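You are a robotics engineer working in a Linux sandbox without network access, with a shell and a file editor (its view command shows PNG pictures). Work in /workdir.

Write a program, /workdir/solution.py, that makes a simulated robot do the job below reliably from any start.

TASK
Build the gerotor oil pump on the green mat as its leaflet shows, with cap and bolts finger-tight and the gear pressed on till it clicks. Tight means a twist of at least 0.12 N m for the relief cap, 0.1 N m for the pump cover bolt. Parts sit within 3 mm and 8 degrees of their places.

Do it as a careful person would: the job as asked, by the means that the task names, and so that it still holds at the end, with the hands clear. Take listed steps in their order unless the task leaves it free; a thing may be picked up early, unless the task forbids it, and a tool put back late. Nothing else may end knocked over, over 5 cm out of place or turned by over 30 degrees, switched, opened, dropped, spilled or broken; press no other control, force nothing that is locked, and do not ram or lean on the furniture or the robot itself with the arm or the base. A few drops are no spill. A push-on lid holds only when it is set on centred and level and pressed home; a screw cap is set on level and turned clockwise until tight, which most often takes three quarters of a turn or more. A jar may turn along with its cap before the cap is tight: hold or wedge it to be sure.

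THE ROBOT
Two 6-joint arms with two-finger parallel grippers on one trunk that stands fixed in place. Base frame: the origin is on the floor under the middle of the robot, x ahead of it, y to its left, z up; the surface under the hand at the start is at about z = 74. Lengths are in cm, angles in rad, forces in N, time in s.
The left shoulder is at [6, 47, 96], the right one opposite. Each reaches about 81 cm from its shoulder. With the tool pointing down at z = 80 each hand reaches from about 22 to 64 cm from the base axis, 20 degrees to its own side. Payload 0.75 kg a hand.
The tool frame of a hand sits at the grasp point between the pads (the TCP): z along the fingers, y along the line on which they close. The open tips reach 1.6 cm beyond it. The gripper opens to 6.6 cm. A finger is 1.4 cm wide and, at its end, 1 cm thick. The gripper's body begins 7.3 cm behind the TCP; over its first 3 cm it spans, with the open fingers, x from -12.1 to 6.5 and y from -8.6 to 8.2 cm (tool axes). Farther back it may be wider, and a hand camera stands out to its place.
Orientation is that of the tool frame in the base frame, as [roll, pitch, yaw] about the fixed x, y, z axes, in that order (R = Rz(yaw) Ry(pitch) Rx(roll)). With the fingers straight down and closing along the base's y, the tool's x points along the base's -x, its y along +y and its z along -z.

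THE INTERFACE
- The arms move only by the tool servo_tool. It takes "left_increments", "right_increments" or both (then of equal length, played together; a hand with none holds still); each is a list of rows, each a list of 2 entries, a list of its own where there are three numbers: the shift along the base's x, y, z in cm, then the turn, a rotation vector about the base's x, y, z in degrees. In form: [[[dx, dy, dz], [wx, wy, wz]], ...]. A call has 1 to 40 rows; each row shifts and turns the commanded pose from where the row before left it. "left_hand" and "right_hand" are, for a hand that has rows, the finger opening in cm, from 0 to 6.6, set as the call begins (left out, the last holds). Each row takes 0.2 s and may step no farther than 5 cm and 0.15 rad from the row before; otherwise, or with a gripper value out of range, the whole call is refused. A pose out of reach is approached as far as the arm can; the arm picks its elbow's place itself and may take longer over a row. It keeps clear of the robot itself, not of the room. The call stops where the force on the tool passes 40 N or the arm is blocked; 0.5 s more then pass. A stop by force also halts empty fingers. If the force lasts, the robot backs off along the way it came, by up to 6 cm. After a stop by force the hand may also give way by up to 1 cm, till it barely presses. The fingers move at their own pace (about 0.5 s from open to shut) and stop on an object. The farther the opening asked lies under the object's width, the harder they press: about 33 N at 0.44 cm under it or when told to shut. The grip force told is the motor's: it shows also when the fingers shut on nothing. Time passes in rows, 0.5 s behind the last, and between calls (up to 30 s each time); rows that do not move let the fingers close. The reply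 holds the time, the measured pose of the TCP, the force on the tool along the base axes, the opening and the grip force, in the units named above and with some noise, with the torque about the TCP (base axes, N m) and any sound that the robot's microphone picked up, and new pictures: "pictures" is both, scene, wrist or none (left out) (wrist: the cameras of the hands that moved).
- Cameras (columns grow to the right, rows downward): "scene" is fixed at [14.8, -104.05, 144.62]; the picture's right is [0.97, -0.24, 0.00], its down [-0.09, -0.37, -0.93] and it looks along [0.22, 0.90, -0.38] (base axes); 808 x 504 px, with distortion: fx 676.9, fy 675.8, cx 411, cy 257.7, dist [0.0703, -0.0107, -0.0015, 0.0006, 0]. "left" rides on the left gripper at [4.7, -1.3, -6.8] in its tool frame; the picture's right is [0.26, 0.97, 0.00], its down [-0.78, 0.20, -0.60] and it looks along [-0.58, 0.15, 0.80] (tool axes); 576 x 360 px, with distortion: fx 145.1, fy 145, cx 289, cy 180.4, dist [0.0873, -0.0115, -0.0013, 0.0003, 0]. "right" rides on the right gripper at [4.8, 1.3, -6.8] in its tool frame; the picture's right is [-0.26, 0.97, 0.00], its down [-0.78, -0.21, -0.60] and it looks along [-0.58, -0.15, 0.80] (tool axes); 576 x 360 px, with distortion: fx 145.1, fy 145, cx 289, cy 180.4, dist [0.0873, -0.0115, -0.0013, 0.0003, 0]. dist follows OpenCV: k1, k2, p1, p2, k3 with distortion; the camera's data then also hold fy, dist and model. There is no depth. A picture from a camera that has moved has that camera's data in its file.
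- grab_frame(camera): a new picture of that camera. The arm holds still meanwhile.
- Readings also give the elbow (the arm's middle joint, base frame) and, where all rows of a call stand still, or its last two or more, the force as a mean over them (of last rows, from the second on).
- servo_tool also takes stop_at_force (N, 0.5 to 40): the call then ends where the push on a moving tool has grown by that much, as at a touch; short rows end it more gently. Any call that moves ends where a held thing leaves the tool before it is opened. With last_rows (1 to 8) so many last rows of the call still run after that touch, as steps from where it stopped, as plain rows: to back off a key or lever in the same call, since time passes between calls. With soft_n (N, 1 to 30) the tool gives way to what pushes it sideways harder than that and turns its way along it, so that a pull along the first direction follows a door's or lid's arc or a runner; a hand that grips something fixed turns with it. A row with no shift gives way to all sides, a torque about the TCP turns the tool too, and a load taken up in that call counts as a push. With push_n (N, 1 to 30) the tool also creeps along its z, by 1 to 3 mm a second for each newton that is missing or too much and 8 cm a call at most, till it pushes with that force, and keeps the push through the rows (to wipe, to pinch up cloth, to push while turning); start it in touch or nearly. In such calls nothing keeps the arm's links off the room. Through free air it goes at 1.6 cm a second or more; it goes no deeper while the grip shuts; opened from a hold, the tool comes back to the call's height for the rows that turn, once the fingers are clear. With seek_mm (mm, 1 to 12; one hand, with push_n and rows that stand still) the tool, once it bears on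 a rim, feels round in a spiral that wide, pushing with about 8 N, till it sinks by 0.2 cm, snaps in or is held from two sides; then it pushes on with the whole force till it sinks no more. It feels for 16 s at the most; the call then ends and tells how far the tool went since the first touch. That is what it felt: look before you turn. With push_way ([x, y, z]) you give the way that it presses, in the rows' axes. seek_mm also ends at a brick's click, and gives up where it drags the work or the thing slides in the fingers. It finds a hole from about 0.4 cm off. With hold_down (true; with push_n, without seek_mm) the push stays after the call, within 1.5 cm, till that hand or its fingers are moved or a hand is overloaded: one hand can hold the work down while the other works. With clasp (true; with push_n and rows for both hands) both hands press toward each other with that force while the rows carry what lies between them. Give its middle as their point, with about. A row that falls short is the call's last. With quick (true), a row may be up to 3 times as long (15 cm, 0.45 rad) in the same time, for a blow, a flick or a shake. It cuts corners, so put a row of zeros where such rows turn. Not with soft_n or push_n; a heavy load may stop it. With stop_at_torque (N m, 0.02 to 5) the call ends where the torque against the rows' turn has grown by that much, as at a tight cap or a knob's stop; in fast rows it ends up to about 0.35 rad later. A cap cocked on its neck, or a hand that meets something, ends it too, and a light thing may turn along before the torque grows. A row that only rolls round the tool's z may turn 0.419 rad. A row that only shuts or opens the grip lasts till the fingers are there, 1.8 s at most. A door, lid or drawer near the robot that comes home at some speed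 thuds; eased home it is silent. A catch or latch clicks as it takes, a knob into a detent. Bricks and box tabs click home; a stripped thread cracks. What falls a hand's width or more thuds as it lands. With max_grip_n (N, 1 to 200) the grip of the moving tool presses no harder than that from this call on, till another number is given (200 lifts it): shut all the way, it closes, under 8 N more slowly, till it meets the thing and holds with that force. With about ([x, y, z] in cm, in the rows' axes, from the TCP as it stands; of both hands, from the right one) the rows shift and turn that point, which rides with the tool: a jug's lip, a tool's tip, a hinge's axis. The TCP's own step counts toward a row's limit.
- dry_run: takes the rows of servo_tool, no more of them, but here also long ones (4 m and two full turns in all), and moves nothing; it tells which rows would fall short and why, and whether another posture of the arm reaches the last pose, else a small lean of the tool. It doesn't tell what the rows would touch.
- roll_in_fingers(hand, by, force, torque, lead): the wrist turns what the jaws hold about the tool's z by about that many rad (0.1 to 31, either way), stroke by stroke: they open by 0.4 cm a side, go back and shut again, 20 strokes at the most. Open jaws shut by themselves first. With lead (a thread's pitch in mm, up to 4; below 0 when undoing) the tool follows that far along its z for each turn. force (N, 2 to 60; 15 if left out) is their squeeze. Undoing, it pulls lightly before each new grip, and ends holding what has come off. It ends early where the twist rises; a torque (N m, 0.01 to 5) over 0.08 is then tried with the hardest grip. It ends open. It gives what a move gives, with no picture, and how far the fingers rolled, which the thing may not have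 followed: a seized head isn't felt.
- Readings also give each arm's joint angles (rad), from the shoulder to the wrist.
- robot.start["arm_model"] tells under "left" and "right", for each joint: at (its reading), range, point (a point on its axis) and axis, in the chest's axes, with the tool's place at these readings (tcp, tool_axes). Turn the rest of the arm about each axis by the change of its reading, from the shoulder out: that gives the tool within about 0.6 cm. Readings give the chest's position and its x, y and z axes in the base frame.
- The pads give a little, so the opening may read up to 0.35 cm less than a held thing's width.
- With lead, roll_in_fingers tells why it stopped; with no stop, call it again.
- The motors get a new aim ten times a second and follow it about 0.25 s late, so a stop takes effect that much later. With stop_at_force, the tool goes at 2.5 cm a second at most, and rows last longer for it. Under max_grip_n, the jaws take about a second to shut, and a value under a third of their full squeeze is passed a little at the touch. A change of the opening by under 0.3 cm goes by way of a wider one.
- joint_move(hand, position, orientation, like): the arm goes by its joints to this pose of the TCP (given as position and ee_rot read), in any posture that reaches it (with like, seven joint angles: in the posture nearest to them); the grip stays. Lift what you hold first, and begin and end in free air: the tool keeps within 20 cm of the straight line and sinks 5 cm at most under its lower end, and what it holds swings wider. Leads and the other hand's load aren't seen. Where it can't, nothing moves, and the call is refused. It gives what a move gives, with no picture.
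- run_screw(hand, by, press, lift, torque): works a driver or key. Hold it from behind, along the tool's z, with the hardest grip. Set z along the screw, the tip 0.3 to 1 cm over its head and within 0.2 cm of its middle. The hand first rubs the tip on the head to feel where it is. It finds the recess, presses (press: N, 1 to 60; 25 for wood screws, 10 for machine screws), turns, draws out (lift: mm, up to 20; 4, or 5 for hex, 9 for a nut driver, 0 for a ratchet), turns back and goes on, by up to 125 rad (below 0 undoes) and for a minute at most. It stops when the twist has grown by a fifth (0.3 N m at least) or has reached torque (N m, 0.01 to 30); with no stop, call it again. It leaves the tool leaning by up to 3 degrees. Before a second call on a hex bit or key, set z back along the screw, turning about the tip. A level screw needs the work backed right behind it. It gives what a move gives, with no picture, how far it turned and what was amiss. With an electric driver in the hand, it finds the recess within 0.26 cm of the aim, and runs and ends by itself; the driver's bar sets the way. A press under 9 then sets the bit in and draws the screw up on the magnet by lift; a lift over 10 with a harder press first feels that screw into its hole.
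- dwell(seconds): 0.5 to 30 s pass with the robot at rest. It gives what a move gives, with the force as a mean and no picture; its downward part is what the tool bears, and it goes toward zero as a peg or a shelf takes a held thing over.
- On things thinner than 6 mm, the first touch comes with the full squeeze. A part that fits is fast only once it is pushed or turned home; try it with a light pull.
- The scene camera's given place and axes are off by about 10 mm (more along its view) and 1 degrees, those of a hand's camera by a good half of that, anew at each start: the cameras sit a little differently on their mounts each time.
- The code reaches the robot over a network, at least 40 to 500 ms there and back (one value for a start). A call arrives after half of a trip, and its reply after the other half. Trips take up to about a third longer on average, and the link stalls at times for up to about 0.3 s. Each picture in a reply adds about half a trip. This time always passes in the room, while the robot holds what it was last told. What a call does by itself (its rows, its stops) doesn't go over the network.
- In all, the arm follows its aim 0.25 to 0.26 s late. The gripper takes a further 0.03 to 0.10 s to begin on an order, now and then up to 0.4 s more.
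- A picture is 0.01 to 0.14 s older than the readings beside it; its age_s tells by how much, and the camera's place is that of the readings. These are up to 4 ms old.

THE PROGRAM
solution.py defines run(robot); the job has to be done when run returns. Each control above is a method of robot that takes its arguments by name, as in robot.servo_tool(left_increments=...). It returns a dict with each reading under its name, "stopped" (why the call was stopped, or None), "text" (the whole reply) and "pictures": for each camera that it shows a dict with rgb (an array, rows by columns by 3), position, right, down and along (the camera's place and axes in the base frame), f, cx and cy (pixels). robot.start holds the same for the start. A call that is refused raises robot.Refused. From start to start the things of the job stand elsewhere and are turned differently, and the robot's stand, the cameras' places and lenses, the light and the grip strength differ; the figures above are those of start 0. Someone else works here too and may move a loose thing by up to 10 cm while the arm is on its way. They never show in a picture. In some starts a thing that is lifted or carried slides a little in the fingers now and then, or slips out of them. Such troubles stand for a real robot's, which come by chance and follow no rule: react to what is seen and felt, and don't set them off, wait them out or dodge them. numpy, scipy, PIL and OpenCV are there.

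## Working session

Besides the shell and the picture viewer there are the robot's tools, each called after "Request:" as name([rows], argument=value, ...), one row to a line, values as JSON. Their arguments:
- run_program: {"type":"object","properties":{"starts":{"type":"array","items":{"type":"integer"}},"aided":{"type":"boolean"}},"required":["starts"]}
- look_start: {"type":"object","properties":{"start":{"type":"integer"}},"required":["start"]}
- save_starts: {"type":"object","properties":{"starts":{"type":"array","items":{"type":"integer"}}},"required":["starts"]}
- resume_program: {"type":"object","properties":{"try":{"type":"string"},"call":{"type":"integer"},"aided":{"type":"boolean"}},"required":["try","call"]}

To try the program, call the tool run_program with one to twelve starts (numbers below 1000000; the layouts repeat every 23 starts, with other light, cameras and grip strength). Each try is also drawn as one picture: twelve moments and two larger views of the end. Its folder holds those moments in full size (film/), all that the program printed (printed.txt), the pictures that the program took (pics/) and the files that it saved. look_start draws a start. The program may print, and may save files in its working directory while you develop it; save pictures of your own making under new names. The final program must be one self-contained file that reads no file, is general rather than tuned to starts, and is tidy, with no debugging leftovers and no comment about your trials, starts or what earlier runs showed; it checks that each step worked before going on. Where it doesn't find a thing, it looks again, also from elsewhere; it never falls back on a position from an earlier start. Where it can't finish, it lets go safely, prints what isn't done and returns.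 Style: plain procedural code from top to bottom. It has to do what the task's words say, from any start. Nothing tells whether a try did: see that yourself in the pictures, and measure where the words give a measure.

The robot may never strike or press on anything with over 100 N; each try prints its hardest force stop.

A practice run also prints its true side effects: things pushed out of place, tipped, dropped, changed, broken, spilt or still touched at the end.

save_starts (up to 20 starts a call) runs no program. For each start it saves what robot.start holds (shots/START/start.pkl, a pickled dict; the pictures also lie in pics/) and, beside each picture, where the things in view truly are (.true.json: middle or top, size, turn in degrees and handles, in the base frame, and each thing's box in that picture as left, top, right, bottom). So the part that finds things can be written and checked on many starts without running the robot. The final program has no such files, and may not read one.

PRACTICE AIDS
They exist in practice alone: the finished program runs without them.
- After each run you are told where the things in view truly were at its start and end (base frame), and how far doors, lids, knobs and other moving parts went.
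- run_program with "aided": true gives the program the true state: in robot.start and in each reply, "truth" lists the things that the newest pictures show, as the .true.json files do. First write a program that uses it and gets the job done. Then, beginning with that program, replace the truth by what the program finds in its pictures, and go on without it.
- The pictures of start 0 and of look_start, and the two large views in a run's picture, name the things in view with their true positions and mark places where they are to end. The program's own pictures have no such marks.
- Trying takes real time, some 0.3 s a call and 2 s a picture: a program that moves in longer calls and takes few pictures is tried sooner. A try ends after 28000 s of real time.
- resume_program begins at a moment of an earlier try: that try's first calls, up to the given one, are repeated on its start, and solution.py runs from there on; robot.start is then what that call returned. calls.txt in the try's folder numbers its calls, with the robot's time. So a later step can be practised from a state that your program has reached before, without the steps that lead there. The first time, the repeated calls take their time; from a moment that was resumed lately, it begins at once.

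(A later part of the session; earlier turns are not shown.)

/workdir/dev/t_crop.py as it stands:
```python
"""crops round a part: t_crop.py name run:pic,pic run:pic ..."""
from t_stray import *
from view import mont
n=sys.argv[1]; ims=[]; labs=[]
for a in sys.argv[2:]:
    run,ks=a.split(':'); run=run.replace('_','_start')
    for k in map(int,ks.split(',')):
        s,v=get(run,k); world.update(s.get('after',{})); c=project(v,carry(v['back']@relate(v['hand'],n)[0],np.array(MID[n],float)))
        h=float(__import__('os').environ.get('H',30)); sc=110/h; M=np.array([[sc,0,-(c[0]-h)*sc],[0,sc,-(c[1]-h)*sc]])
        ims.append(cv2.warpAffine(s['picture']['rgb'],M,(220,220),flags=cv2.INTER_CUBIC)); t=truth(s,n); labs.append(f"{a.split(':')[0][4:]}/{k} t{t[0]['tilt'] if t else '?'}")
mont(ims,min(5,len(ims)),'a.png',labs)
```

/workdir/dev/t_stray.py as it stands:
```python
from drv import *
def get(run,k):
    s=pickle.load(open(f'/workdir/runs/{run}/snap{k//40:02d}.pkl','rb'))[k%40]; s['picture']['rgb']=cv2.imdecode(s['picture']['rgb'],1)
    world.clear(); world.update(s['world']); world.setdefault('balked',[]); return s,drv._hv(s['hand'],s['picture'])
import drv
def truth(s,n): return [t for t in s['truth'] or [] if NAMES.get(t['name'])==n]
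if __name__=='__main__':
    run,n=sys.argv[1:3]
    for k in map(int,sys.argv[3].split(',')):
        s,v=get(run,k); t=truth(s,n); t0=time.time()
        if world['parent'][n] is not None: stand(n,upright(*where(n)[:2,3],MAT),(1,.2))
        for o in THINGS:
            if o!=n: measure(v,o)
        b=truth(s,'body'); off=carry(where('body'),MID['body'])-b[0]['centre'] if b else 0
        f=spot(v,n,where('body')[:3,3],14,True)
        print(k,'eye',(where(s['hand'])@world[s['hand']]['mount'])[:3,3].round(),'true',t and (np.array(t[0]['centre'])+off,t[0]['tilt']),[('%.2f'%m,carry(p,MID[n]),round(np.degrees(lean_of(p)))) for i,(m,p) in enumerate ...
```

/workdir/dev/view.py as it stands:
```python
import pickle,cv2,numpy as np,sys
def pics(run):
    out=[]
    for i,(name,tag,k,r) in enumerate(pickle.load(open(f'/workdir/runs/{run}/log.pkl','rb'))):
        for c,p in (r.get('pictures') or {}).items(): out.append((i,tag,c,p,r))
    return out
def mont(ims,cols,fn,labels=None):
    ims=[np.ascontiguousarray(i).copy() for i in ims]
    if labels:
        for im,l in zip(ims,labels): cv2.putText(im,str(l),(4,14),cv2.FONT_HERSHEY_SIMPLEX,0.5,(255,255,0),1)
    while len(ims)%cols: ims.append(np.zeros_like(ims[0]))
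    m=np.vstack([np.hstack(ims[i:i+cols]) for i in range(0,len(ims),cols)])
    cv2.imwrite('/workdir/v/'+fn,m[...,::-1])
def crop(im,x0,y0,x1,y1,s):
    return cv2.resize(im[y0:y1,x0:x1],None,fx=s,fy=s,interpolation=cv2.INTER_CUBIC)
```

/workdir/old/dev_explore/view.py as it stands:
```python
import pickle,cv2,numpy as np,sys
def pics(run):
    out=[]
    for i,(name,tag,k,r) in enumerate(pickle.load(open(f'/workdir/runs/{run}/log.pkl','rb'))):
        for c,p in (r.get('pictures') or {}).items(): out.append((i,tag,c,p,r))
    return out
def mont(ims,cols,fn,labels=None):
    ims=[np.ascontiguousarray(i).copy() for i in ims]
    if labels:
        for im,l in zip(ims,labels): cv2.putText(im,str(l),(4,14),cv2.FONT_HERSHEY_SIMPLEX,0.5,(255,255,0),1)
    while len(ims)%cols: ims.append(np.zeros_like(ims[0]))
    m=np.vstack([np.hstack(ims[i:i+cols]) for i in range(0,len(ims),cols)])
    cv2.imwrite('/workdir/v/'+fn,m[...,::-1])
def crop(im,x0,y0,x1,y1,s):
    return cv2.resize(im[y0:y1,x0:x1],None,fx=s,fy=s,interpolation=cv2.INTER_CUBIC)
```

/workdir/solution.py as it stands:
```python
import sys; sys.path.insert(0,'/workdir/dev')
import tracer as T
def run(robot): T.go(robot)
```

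View /workdir/v/a.png

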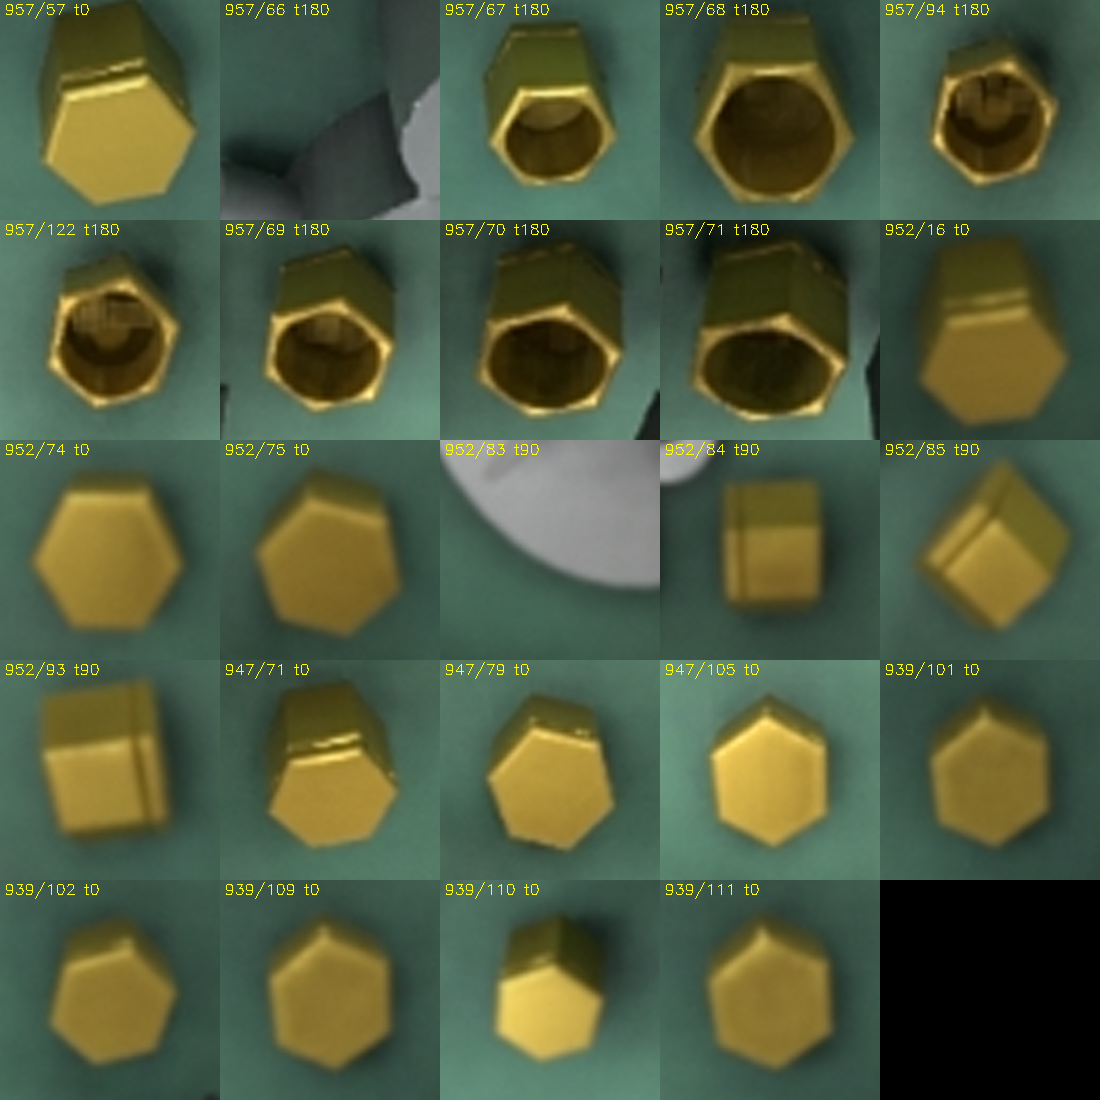

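```bash
cd /workdir/runs; grep -h -E "truth .* tilt (1[0-9][0-9]|[2-9][0-9]) " 0{17,18,19,2*,3*}_start*/out.txt -H | sed -E 's/\/out.txt: +truth ([a-z ]+[12]?) .* tilt ([0-9]+) .*/ \1 \2/' | awk '{t=$NF; $NF=""; k=$0; b=(t>150)?"inv":(t>60)?"lie":"prop"; print k b}' | sort | uniq -c | awk '{$1="";print}' | tr '\n' ';'; echo; grep -h "^Trouble.*slipped" 0{2*,3*}_start*/out.txt | sed 's/@.*//' | sort | uniq -c; ls ../v
```

```text
 017_start29 cap inv; 023_start269 inner rotor prop; 024_start324 spring prop; 024_start477 cap lie; 024_start526 bolt 2 lie; 026_start552 cap lie; 026_start727 spring lie; 026_start727 spring prop; 026_start825 outer rotor prop; 031_start952 cap lie; 031_start957 cap inv;
      4 Trouble: the body slipped out of the fingers 
      4 Trouble: the cap slipped out of the fingers 
      2 Trouble: the cover slipped out of the fingers 
      2 Trouble: the gear slipped out of the fingers 
      1 Trouble: the inner rotor slipped out of the fingers 
      6 Trouble: the outer rotor slipped out of the fingers 
a.png
b.png
m0.png
m10.png
m1002.png
m1005.png
m1050.png
m115.png
m12.png
m15.png
m207.png
m212.png
m23.png
m46.png
m58.png
sc0.png
sc1.png
sc2.png
sc3.png
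```

```bash
cd /workdir/dev; export OMP_NUM_THREADS=1 OPENBLAS_NUM_THREADS=1; A=""; for s in 957 943 945 958 963; do k=$(grep -E -A2 "^# pick .* plunger" ../runs/031_start$s/out.txt | grep pic | awk '{printf $2","}' | cut -d, -f1,2); A="$A 031_$s:$k"; done; H=18 python3 t_crop.py plunger $A
```

```text
Traceback (most recent call last):
  File "/workdir/dev/t_crop.py", line 7, in <module>
    for k in map(int,ks.split(',')):
             ~~~^^^^^^^^^^^^^^^^^^^
ValueError: invalid literal for int() with base 10: 'pick'
```

View /workdir/v/a.png

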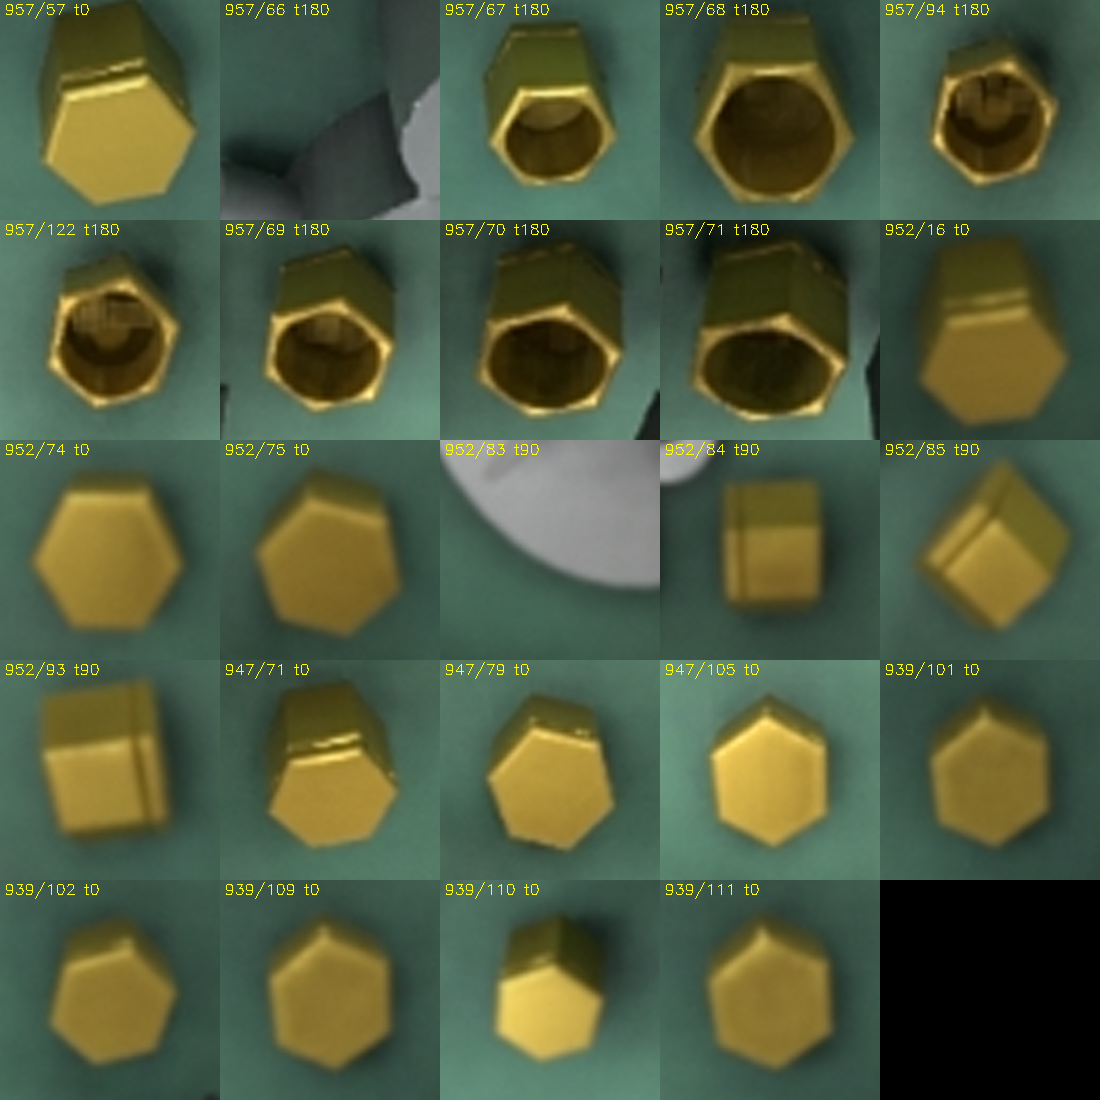

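```bash
cd /workdir; wc -l src/*.py; cat build.py
```

```text
    81 src/s1_geom.py
   124 src/s2_shape.py
    92 src/s3_parts.py
   175 src/s4_fit.py
   220 src/s5_world.py
   208 src/s6_move.py
   371 src/s7_plan.py
   385 src/s8_find.py
   271 src/s9_job.py
   301 src/s9z_run.py
  2228 total
import glob,sys
def source(): return '\n\n'.join(open(f).read().strip('\n')+'\n' for f in sorted(glob.glob('/workdir/src/s*.py')))
def write(path='/workdir/dev/sol.py'): open(path,'w').write(source())
if __name__=='__main__':
    write()
    if 'final' in sys.argv: write('/workdir/solution.py')
```

```bash
cd /workdir; cat src/s8_find.py
```

```text
# ---------------------------------------------------------------- finding things

TOP_CELL = 0.2
GREEN, GREY, BRASS, RED = range(4)
PAINTS = {"cap": BRASS, "plunger": BRASS, "bolt": BRASS, "spring": RED}
# The turn in degrees after which a kind looks the same, and how it may lie, or lean on something, after a fall: lean and roll.
PERIODS = {"outer rotor": 72, "inner rotor": 90, "cover": 180, "cap": 60, "bolt": 60, "gear": 15, "plunger": 1, "spring": 1}
FALLEN = {"plunger": [(90, 0)], "spring": [(90, 0)], "cap": [(90, 30)], "bolt": [(73, 0), (102, 30)],
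          "inner rotor": [(90, 45), (103, 45)], "gear": [(22, 0), (44, 0)],
          "outer rotor": [(lean, roll) for lean in (22, 44, 66) for roll in (0, 36)],
          "cover": [(lean, roll) for lean in (20, 40) for roll in (0, 45, 90, 135)]}
SURVEY = [((36, 15, 20), 0.0), ((49, 18, 19), 0.0), ((56, 21, 19), 0.33)]


def picture_by(hand):
    return hand_view(hand, pause(hand, pictures="wrist")["pictures"][hand])


def measure_all(view):
    """The things that a picture shows where they are believed to be."""
    names = sorted(filter(known, THINGS), key=lambda name: -prominence(view, name))
    found = [name for name in names if measure(view, name)]
    return found + [name for name in names if name not in found and set(children_of(name)) & set(found) and measure(view, name)]


def look(hand):
    return measure_all(picture_by(hand))


def paint_of(name):
    return PAINTS.get(kind_of(name), GREY)


def ramp(value, low, high):
    return np.clip((value - low) / (high - low), 0, 1)


def hues(colours):
    """The logarithms of red over green and of blue over green."""
    return np.log((np.maximum(colours[..., ::2], 0) + 4.0) / (np.maximum(colours[..., 1:2], 0) + 4.0))


def colour_cast(pictures):
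    """The hues that grey has in a camera."""
    colours = np.vstack([picture["rgb"][:150:3, ::3].reshape(-1, 3) for picture in pictures])
    found, cast = hues(colours[(colours.min(1) > 60) & (colours.max(1) < 245)]), np.zeros(2)
    for _ in range(5):
        cast = np.median(found[np.linalg.norm(found - cast, axis=1) < 0.2], axis=0)
    return cast


def painted(view):
    """For each pixel, how much it looks like the green mat, grey metal, brass and the red spring."""
    if "paint" not in view:
        red, blue = (hues(view["tone"]) - world[view["hand"]]["cast"]).transpose(2, 0, 1)
        ruddy = ramp(red + 0.35 * np.minimum(blue, 0), 0.15, 0.35)
        brass = ramp(blue, -0.2, -0.45) * ramp(red, -0.12, -0.02) * (1 - ruddy)
        grey = ramp(red, -0.21, -0.11) * (1 - np.maximum(brass, ruddy))
        view["paint"] = np.float32(np.dstack([ramp(red, -0.12, -0.2) * ramp(blue, 0.06, 0.0), grey, brass, ruddy]))
    return view["paint"]


def disc(size):
    return cv2.getStructuringElement(cv2.MORPH_ELLIPSE, (size, size))


def from_above(view, centre, half):
    """The picture's paints laid out on a level square just over the mat, with the cells that are in clear sight,
    those that show the green mat, and those within its outline."""
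    camera = where(view["hand"]) @ inverse(view["back"])
    steps = np.arange(-half, half, TOP_CELL)
    x, y = np.meshgrid(centre[0] + steps, centre[1] + steps)
    grid = np.dstack([x, y, np.full_like(x, MAT + 1)])
    points = carry(inverse(camera), grid)
    pixels = project(view, points)
    seen = in_sight(view, points, pixels) & (np.linalg.norm(points, axis=2) < 14 + 1.1 * (camera[2, 3] - MAT))
    seen = cv2.erode(seen.astype(np.float32), disc(5))
    paint = sample(painted(view), pixels, cv2.INTER_LINEAR)
    _, patches, sizes, _ = cv2.connectedComponentsWithStats(cv2.erode(np.uint8(paint[..., GREEN] * seen > 0.5), disc(3)))
    green, within = (patches > 0) & (sizes[patches, cv2.CC_STAT_AREA] > 12 / TOP_CELL ** 2), np.zeros_like(seen)
    if green.any():
        cv2.fillConvexPoly(within, cv2.convexHull(cv2.findNonZero(np.uint8(green))), 1)
    return {"grid": grid, "eye": camera[:3, 3], "paint": paint, "seen": seen, "green": green, "within": within}


def cells_of(top, name, pose):
    """The cells of a view from above that a thing covers."""
    rays = carry(pose, shape_of(name)["bulk"]) - top["eye"]
    spots = top["eye"] + rays * np.minimum((MAT + 1 - top["eye"][2]) / np.minimum(rays[:, 2:], -1e-3), 3)
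    return np.rint((spots - top["grid"][0, 0])[:, :2] / TOP_CELL).astype(int)


def likeness(top, signed, name, pose, reach=7):
    """How well a thing's silhouette, shifted by some cells, covers its paint and no more; and the pose so shifted.
    The signed cells are 1 on its paint, -1 on any other, and 0 where that can't be told."""
    cells = cells_of(top, name, pose)
    low = cells.min(0) - 6
    mask = np.zeros((cells.max(0) + 7 - low)[::-1], np.float32)
    mask[cells[:, 1] - low[1], cells[:, 0] - low[0]] = 1
    mask = cv2.morphologyEx(mask, cv2.MORPH_CLOSE, disc(3))
    band = cv2.dilate(mask, disc(9)) - cv2.dilate(mask, disc(3))
    window = cv2.warpAffine(signed, np.c_[np.eye(2), reach - low], (mask.shape[1] + 2 * reach, mask.shape[0] + 2 * reach))
    pattern = (mask / mask.sum() - band / band.sum()) / 2
    agree, told = (cv2.matchTemplate(*pair, cv2.TM_CCORR) for pair in ((window, pattern), (np.abs(window), np.abs(pattern))))
    _, score, _, shift = cv2.minMaxLoc(agree / (0.25 + 0.75 * told))
    return score, frame((*(np.array(shift) - reach) * TOP_CELL, 0)) @ pose


def rests_of(name, fallen):
    """For each way in which a thing may rest on the mat, poses with its middle, or the rack's spring, over the origin.
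    A body with parts on it looks much the same from both ends, and is taken not to have been turned round."""
    kind, rests = kind_of(name), []
    ways = [(0, 0)] * can_stand(name) + FALLEN.get(kind, []) * fallen
    for lean, roll in np.radians(ways):
        axes = turn((0, lean, 0)) @ turn(UP * roll)
        middle = RACK_HOLES["spring"][:3, 3] if name == "rack" else axes @ shape_of(name)["bulk"].mean(0)
        rest = frame((-middle[0], -middle[1], MAT - (shape_of(name)["rims"] @ axes[2]).min()), axes)
        period, step = (360, 15) if lean else (PERIODS.get(kind, 360), 3 if name == "rack" else 9)
        yaws = yaw_of(where(name)) + np.linspace(-1.2, 1.2, 17) if children_of(name) else np.radians(range(0, period, step))
        rests.append([upright(0, 0, 0, yaw) @ rest for yaw in yaws])
    return rests


def perches(top, point):
    """The points, on top of the pump or else in sight on the mat, where a part seen at a point of a view from above may rest."""
    pump = np.vstack([carry(where(name), shape_of(name)["bulk"]) for name in ["body"] + children_of("body")])
    sight = sights_from(top["eye"], point)[0]
    found = [(*point[:2], 0)] * bool(np.linalg.norm(np.cross(pump - point, sight), axis=1)[pump[:, 2] > point[2]].min() > 0.3)
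    for level in MAT + np.array([BODY_TOP, BODY_TOP + PLATE, NECK_TOP]):
        spot = point + sight * (level + 0.7 - point[2]) / sight[2]
        if abs(pump[np.linalg.norm(pump[:, :2] - spot[:2], axis=1) < 0.8, 2].max(initial=MAT) - level) < 0.45:
            found.append((*spot[:2], level - MAT))
    return found


def guesses_for(view, name, near, radius, fallen):
    """(likeness, pose) for the patches of a thing's paint that look the most like it, the best first."""
    top = from_above(view, near, radius + 8)
    free = np.ones_like(top["seen"])
    for other in THINGS:
        if known(other) and other not in [name] + children_of(name) and paint_of(other) == paint_of(name):
            cells = np.clip(cells_of(top, other, where(other)), 0, len(free) - 1)
            free[cells[:, 1], cells[:, 0]] = 0
    margin = 1 if paint_of(name) == GREY else 61 if fallen else 21
    shown = top["seen"] * cv2.erode(free, disc(5)) * cv2.dilate(top["within"], np.ones((margin, margin), np.uint8))
    signed = (2 * top["paint"][..., paint_of(name)] - 1) * shown
    beacon = "spring" if name == "rack" else name
    size = np.ptp(shape_of(beacon)["bulk"][:, :2], axis=0).min() / TOP_CELL
    paint = top["paint"][..., paint_of(beacon)] * shown
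    peaks = cv2.GaussianBlur(paint, (0, 0), 0.35 * size) - 0.7 * cv2.GaussianBlur(paint, (0, 0), 0.8 * size)
    likely = (np.linalg.norm(top["grid"][..., :2] - near[:2], axis=2) < radius) & (peaks > 0.06)
    rows, columns = np.nonzero(likely & (peaks == cv2.dilate(peaks, disc(9))))
    guesses, rests = [], rests_of(name, fallen)
    for index in np.argsort(-peaks[rows, columns])[:6]:
        point = top["grid"][rows[index], columns[index]]
        for place in map(frame, perches(top, point) if fallen and paint_of(name) != GREY else [(*point[:2], 0)]):
            for way in rests:
                guesses += sorted((likeness(top, signed, name, place @ rest) for rest in way), key=lambda guess: -guess[0])[:5]
    return sorted((guess for guess in guesses if guess[0] > 0.45), key=lambda guess: -guess[0])[:5 + 5 * len(rests)]


def suppose(name, pose):
    """Takes a thing that has just been spotted to be at about this pose."""
    stand(name, pose, (5, 0.2), 0.15 if propped(pose) else 0.002 if can_stand(name) else 0.1)
    if name == "rack":
        for part, hole in RACK_HOLES.items():
            set_node(part, "rack", hole, [0.08, 0.08, 0.03, 0.003, 0.003, 0.05])


def paint_share(view, name, pose):
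    """How much of a thing's upper part, at a pose in the camera, has the thing's paint."""
    bulk = shape_of(name)["bulk"]
    points = carry(pose, bulk[bulk[:, 2] > bulk[:, 2].max() - 0.3] * (0.7, 0.7, 1))
    pixels = project(view, points)
    return float(np.mean(sample(painted(view), pixels, cv2.INTER_LINEAR)[:, paint_of(name)] * in_sight(view, points, pixels)))


def spot(view, name, near, radius, fallen=False):
    """Looks for a loose thing afresh, by its paint and its edges. Gives (merit, pose) for all finds, the best first."""
    before, finds = {"pose": dict(world["pose"]), "parent": dict(world["parent"]), "spread": world["spread"].copy()}, []
    for like, pose in guesses_for(view, name, near, radius, fallen):
        suppose(name, pose)
        fit = match(view, name, 3)
        if name == "rack":
            shares = [paint_share(view, part, fit["pose"] @ RACK_HOLES[part]) for part in ("spring", "bolt 1", "bolt 2")]
            like = min(shares[0], np.mean(shares[1:]))
        finds += [(0.4 * like + 0.6 * fit["score"] - 0.04 * propped(pose), pose)] * bool(fit["strain"] < 20 and like > 0.33)
    world.update(before)
    least = 0.57 if name == "outer rotor" else 0.62
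    return sorted((find for find in finds if find[0] > least), key=lambda find: -find[0])


def adopt(view, name, finds):
    """Believes the first of the finds in a picture, and tells whether there is one."""
    for _, pose in finds[:1]:
        suppose(name, pose)
        measure(view, name, 3)
        measure(view, name, 3)
    return bool(finds)


def measure_among(view, name, steps, handicaps=0):
    """Like measure, for a part that may have made any one of these steps in its own frame."""
    scores = []
    for step in steps:
        displace(name, step)
        scores.append(match(view, name)["score"])
        displace(name, inverse(step))
    step = steps[np.argmax(np.subtract(scores, handicaps))]
    displace(name, step)
    if measure(view, name):
        return True
    displace(name, inverse(step))
    return False


def measure_turned(view, name):
    """Like measure, for a part that may have turned about its axis by any amount."""
    period = np.radians(PERIODS[kind_of(name)])
    count = int(period * shape_of(name)["bounds"][1, 0] / 0.5) + 1
    doubt(name, [0, 0, 0, 0, 0, 0.1])
    return measure_among(view, name, [upright(0, 0, 0, yaw) for yaw in wrap(np.arange(count) * period / count, period)])


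def dense_span(values):
    counts, steps = np.histogram(values, np.arange(values.min(), values.max() + 1, 0.5))
    return steps[np.flatnonzero(counts > 0.1 * counts.max())[[0, -1]]] + (0, 0.5)


def outline_mat(greens):
    """Takes the green mat's outline from the points seen on it, and fences off the leaflet behind it and the next mat."""
    pose, rack = upright(0, 0, MAT, yaw_of(where("rack"))), where("rack")[:3, 3]
    low, high = np.transpose([dense_span(values) for values in carry(inverse(pose), greens).T[:2]])
    pose, half = pose @ frame((*(low + high) / 2, 0)), (high - low) / 2
    back = -np.sign(carry(inverse(pose), rack)[1])
    profile = [(0.7, z) for z in range(9)] + [(1.3 + 0.725 * z, 8 + z) for z in range(27)]
    leaflet = [(x, back * (half[1] + y), z) for x in np.arange(-40, 40, 1.5) for y, z in profile]
    profile = [(5, z) for z in range(8)] + [(x, 8.2) for x in np.arange(5, 25, 1.5)]
    other_kit = [(half[0] + x, y, z) for y in np.arange(-half[1], half[1], 1.5) for x, z in profile]
    world["mat"], world["walls"] = (pose, half), carry(pose, leaflet + other_kit)


def survey_poses(hand, aside=0.0):
    sign = side_of(hand)
    return [tool_pose((x, sign * y, MAT + z), sign * (aside - 0.15), tilt) for (x, y, z), tilt in SURVEY]


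def green_points(view):
    top = from_above(view, where(view["hand"])[:3, 3], 34)
    return top["eye"] + (top["grid"][top["green"]][::7] - top["eye"]) * (1 + 1 / (top["eye"][2] - MAT - 1))


def review(views):
    """Goes through the pictures again, starting from the best guess so far, as the filter errs after large corrections."""
    joints = {hand: world[hand]["joints"] for hand in HANDS}
    for hand in HANDS:
        doubt_arm(hand)
    for name in children_of(None):
        suppose(name, upright(*where(name)[:2, 3], MAT, yaw_of(where(name))))
    for view in views:
        world[view["hand"]]["joints"] = view["joints"]
        set_node(view["hand"] + " play", view["hand"] + " joints", np.eye(4), PLAY)
        view["things"] = [name for name in view["things"] if measure(view, name, 5)]
        view["green"] = green_points(view) if view["things"] else np.zeros((0, 3))
    for hand in HANDS:
        world[hand]["joints"] = joints[hand]
        set_node(hand + " play", hand + " joints", np.eye(4), PLAY)


def take_stock(view):
    """The things that a picture shows, known ones and new ones."""
    things = measure_all(view)
    if things or not any(known(name) and prominence(view, name) > 2 for name in THINGS):
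        for name in THINGS:
            if not known(name) and name not in RACK_HOLES and (paint_of(name) == GREY or known("rack")):
                things += [name] * adopt(view, name, spot(view, name, where(view["hand"])[:3, 3], 30))
    return things


def survey():
    """Both hands calibrate their cameras and look over the mat until the whole kit is known."""
    views = []
    for hand in HANDS:
        restate(hand, world[hand]["joints"])
    for aside in (0.0, -0.6, 0.5):
        for hand in HANDS[::1 if world["working"] == "left" else -1]:
            call_on(hand)
            poses, pictures = survey_poses(hand, aside), [world["robot"].start["pictures"][hand]]
            if not aside:
                for pose in poses[::-1]:
                    move(hand, pose, opening=WIDE)
                    pictures.append(pause(hand, pictures="wrist")["pictures"][hand])
                world[hand]["mount"] = find_mount(pictures, world[hand]["mount"], world[hand]["opening"])[0]
                world[hand]["cast"] = colour_cast(pictures)
            for pose in poses:
                move(hand, pose)
                views.append(picture_by(hand))
                views[-1]["things"] = take_stock(views[-1])
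                review(views)
        if all(map(known, THINGS)) and all(sum(view["hand"] == hand for view in views if view["things"]) > 1 for hand in HANDS):
            return outline_mat(np.vstack([view["green"] for view in views]))
    raise RuntimeError("not found: " + (", ".join(name for name in THINGS if not known(name)) or "the kit, by one hand"))


def sights_from(eyes, point):
    """The directions from a point to any number of eyes."""
    rays = np.reshape(eyes, (-1, 3)) - point
    return rays / np.linalg.norm(rays, axis=1, keepdims=True)


def view_over(hand, point, distance, eyes):
    """(cost, pose) for a hand to have a point in clear sight from this far, from another side than earlier eyes."""
    bearing, turns = from_shoulder(hand, point)[1], np.array([0, -0.4, 0.4, -0.8, 0.8, -1.3, 1.3, -1.8, 1.8])
    sight = frame(TIP - (4.75 - 0.26 * distance, 0, 0.97 * distance - 6.75))
    tools = np.array([tool_pose(point, facing, tilt) @ sight for facing in bearing + turns for tilt in TILTS])
    alike = sights_from((tools @ world[hand]["mount"])[:, :3, 3], point) @ sights_from(eyes, point).T
    costs = np.repeat(0.5 * np.abs(turns), len(TILTS)) + 6 * ramp(alike, 0.85, 1).sum(1)
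    cost, index = best_of(hand, tools, costs, gripper_boxes(WIDE) + (-0.7, 0.7), obstacles())
    return cost, None if index is None else tools[index]


def view_of(point, distance, eyes=None):
    """A picture of a point, by the main hand unless that is free and the other gets there much better; or None.
    The camera's place is added to the earlier eyes."""
    main, eyes = world["main"], [] if eyes is None else eyes
    views = [(*view_over(hand, point, distance, eyes), hand) for hand in ([main] if children_of(main) else HANDS)]
    _, pose, hand = min(views, key=lambda view: view[0] + 2.5 * (view[2] != world["working"]))
    if pose is None:
        return None
    call_on(hand)
    travel(hand, pose, None if children_of(hand) else WIDE)
    eyes.append((where(hand) @ world[hand]["mount"])[:3, 3])
    return picture_by(hand)


def top_of(name):
    return np.r_[where(name)[:2, 3], points_on([name] + children_of(name))[:, 2].max()]


def look_for(name, point, distance, eyes):
    """A picture of a point from this far, and the finds of a loose part round about it."""
    view = view_of(point, distance, eyes)
    if view is None:
        return None, []
    for other in THINGS:
        if other not in [name] + children_of(name):
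            measure(view, other)
    return view, spot(view, name, point, max(12, distance), name in world["astray"] or paint_of(name) != GREY)


def rests_alike(name, pose, other, within):
    middle, cosine = shape_of(name)["bulk"].mean(0), pose[:3, 2] @ other[:3, 2]
    reversible = name in ("plunger", "spring", "cap")
    return length(carry(pose, middle) - carry(other, middle)) < within and (abs(cosine) if reversible else cosine) > 0.85


def confirm(name, expected):
    """Tells whether close looks show a loose part in an expected pose, or else alike in two pictures from different sides."""
    eyes, earlier = [], []
    for distance in (12, 14, 17, 14):
        view, finds = look_for(name, top_of(name), distance, eyes)
        agreed = [(merit + other_merit, pose) for merit, pose in finds for other_merit, other in earlier
                  if rests_alike(name, pose, other, 0.8)]
        agreed += [find for find in finds for pose in expected if rests_alike(name, find[1], pose, 1.5)]
        if adopt(view, name, sorted(agreed, key=lambda find: -find[0])):
            return True
        earlier += finds
        if not adopt(view, name, finds) and not earlier and len(eyes) > 1:
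            break
    return False


def inspect(name):
    """Takes a close look at a loose part. If it isn't there, looks round about and then over the whole mat."""
    mat, half = world["mat"]
    sweep = [carry(mat, (x * half[0], y * half[1], 0)) for x, y in ((0.5, 0.5), (0.5, -0.5), (-0.5, -0.5), (-0.5, 0.5))]
    points, eyes = [np.r_[where(name)[:2, 3], MAT]] * 3 + sweep, []
    found = confirm(name, [where(name)] * (name not in world["astray"]))
    while not found:
        world["astray"].add(name)
        if not points:
            raise RuntimeError(f"the {name} was not found")
        view, finds = look_for(name, points.pop(0), 25, eyes)
        found = adopt(view, name, finds) and confirm(name, [])
    world["astray"].discard(name)
```

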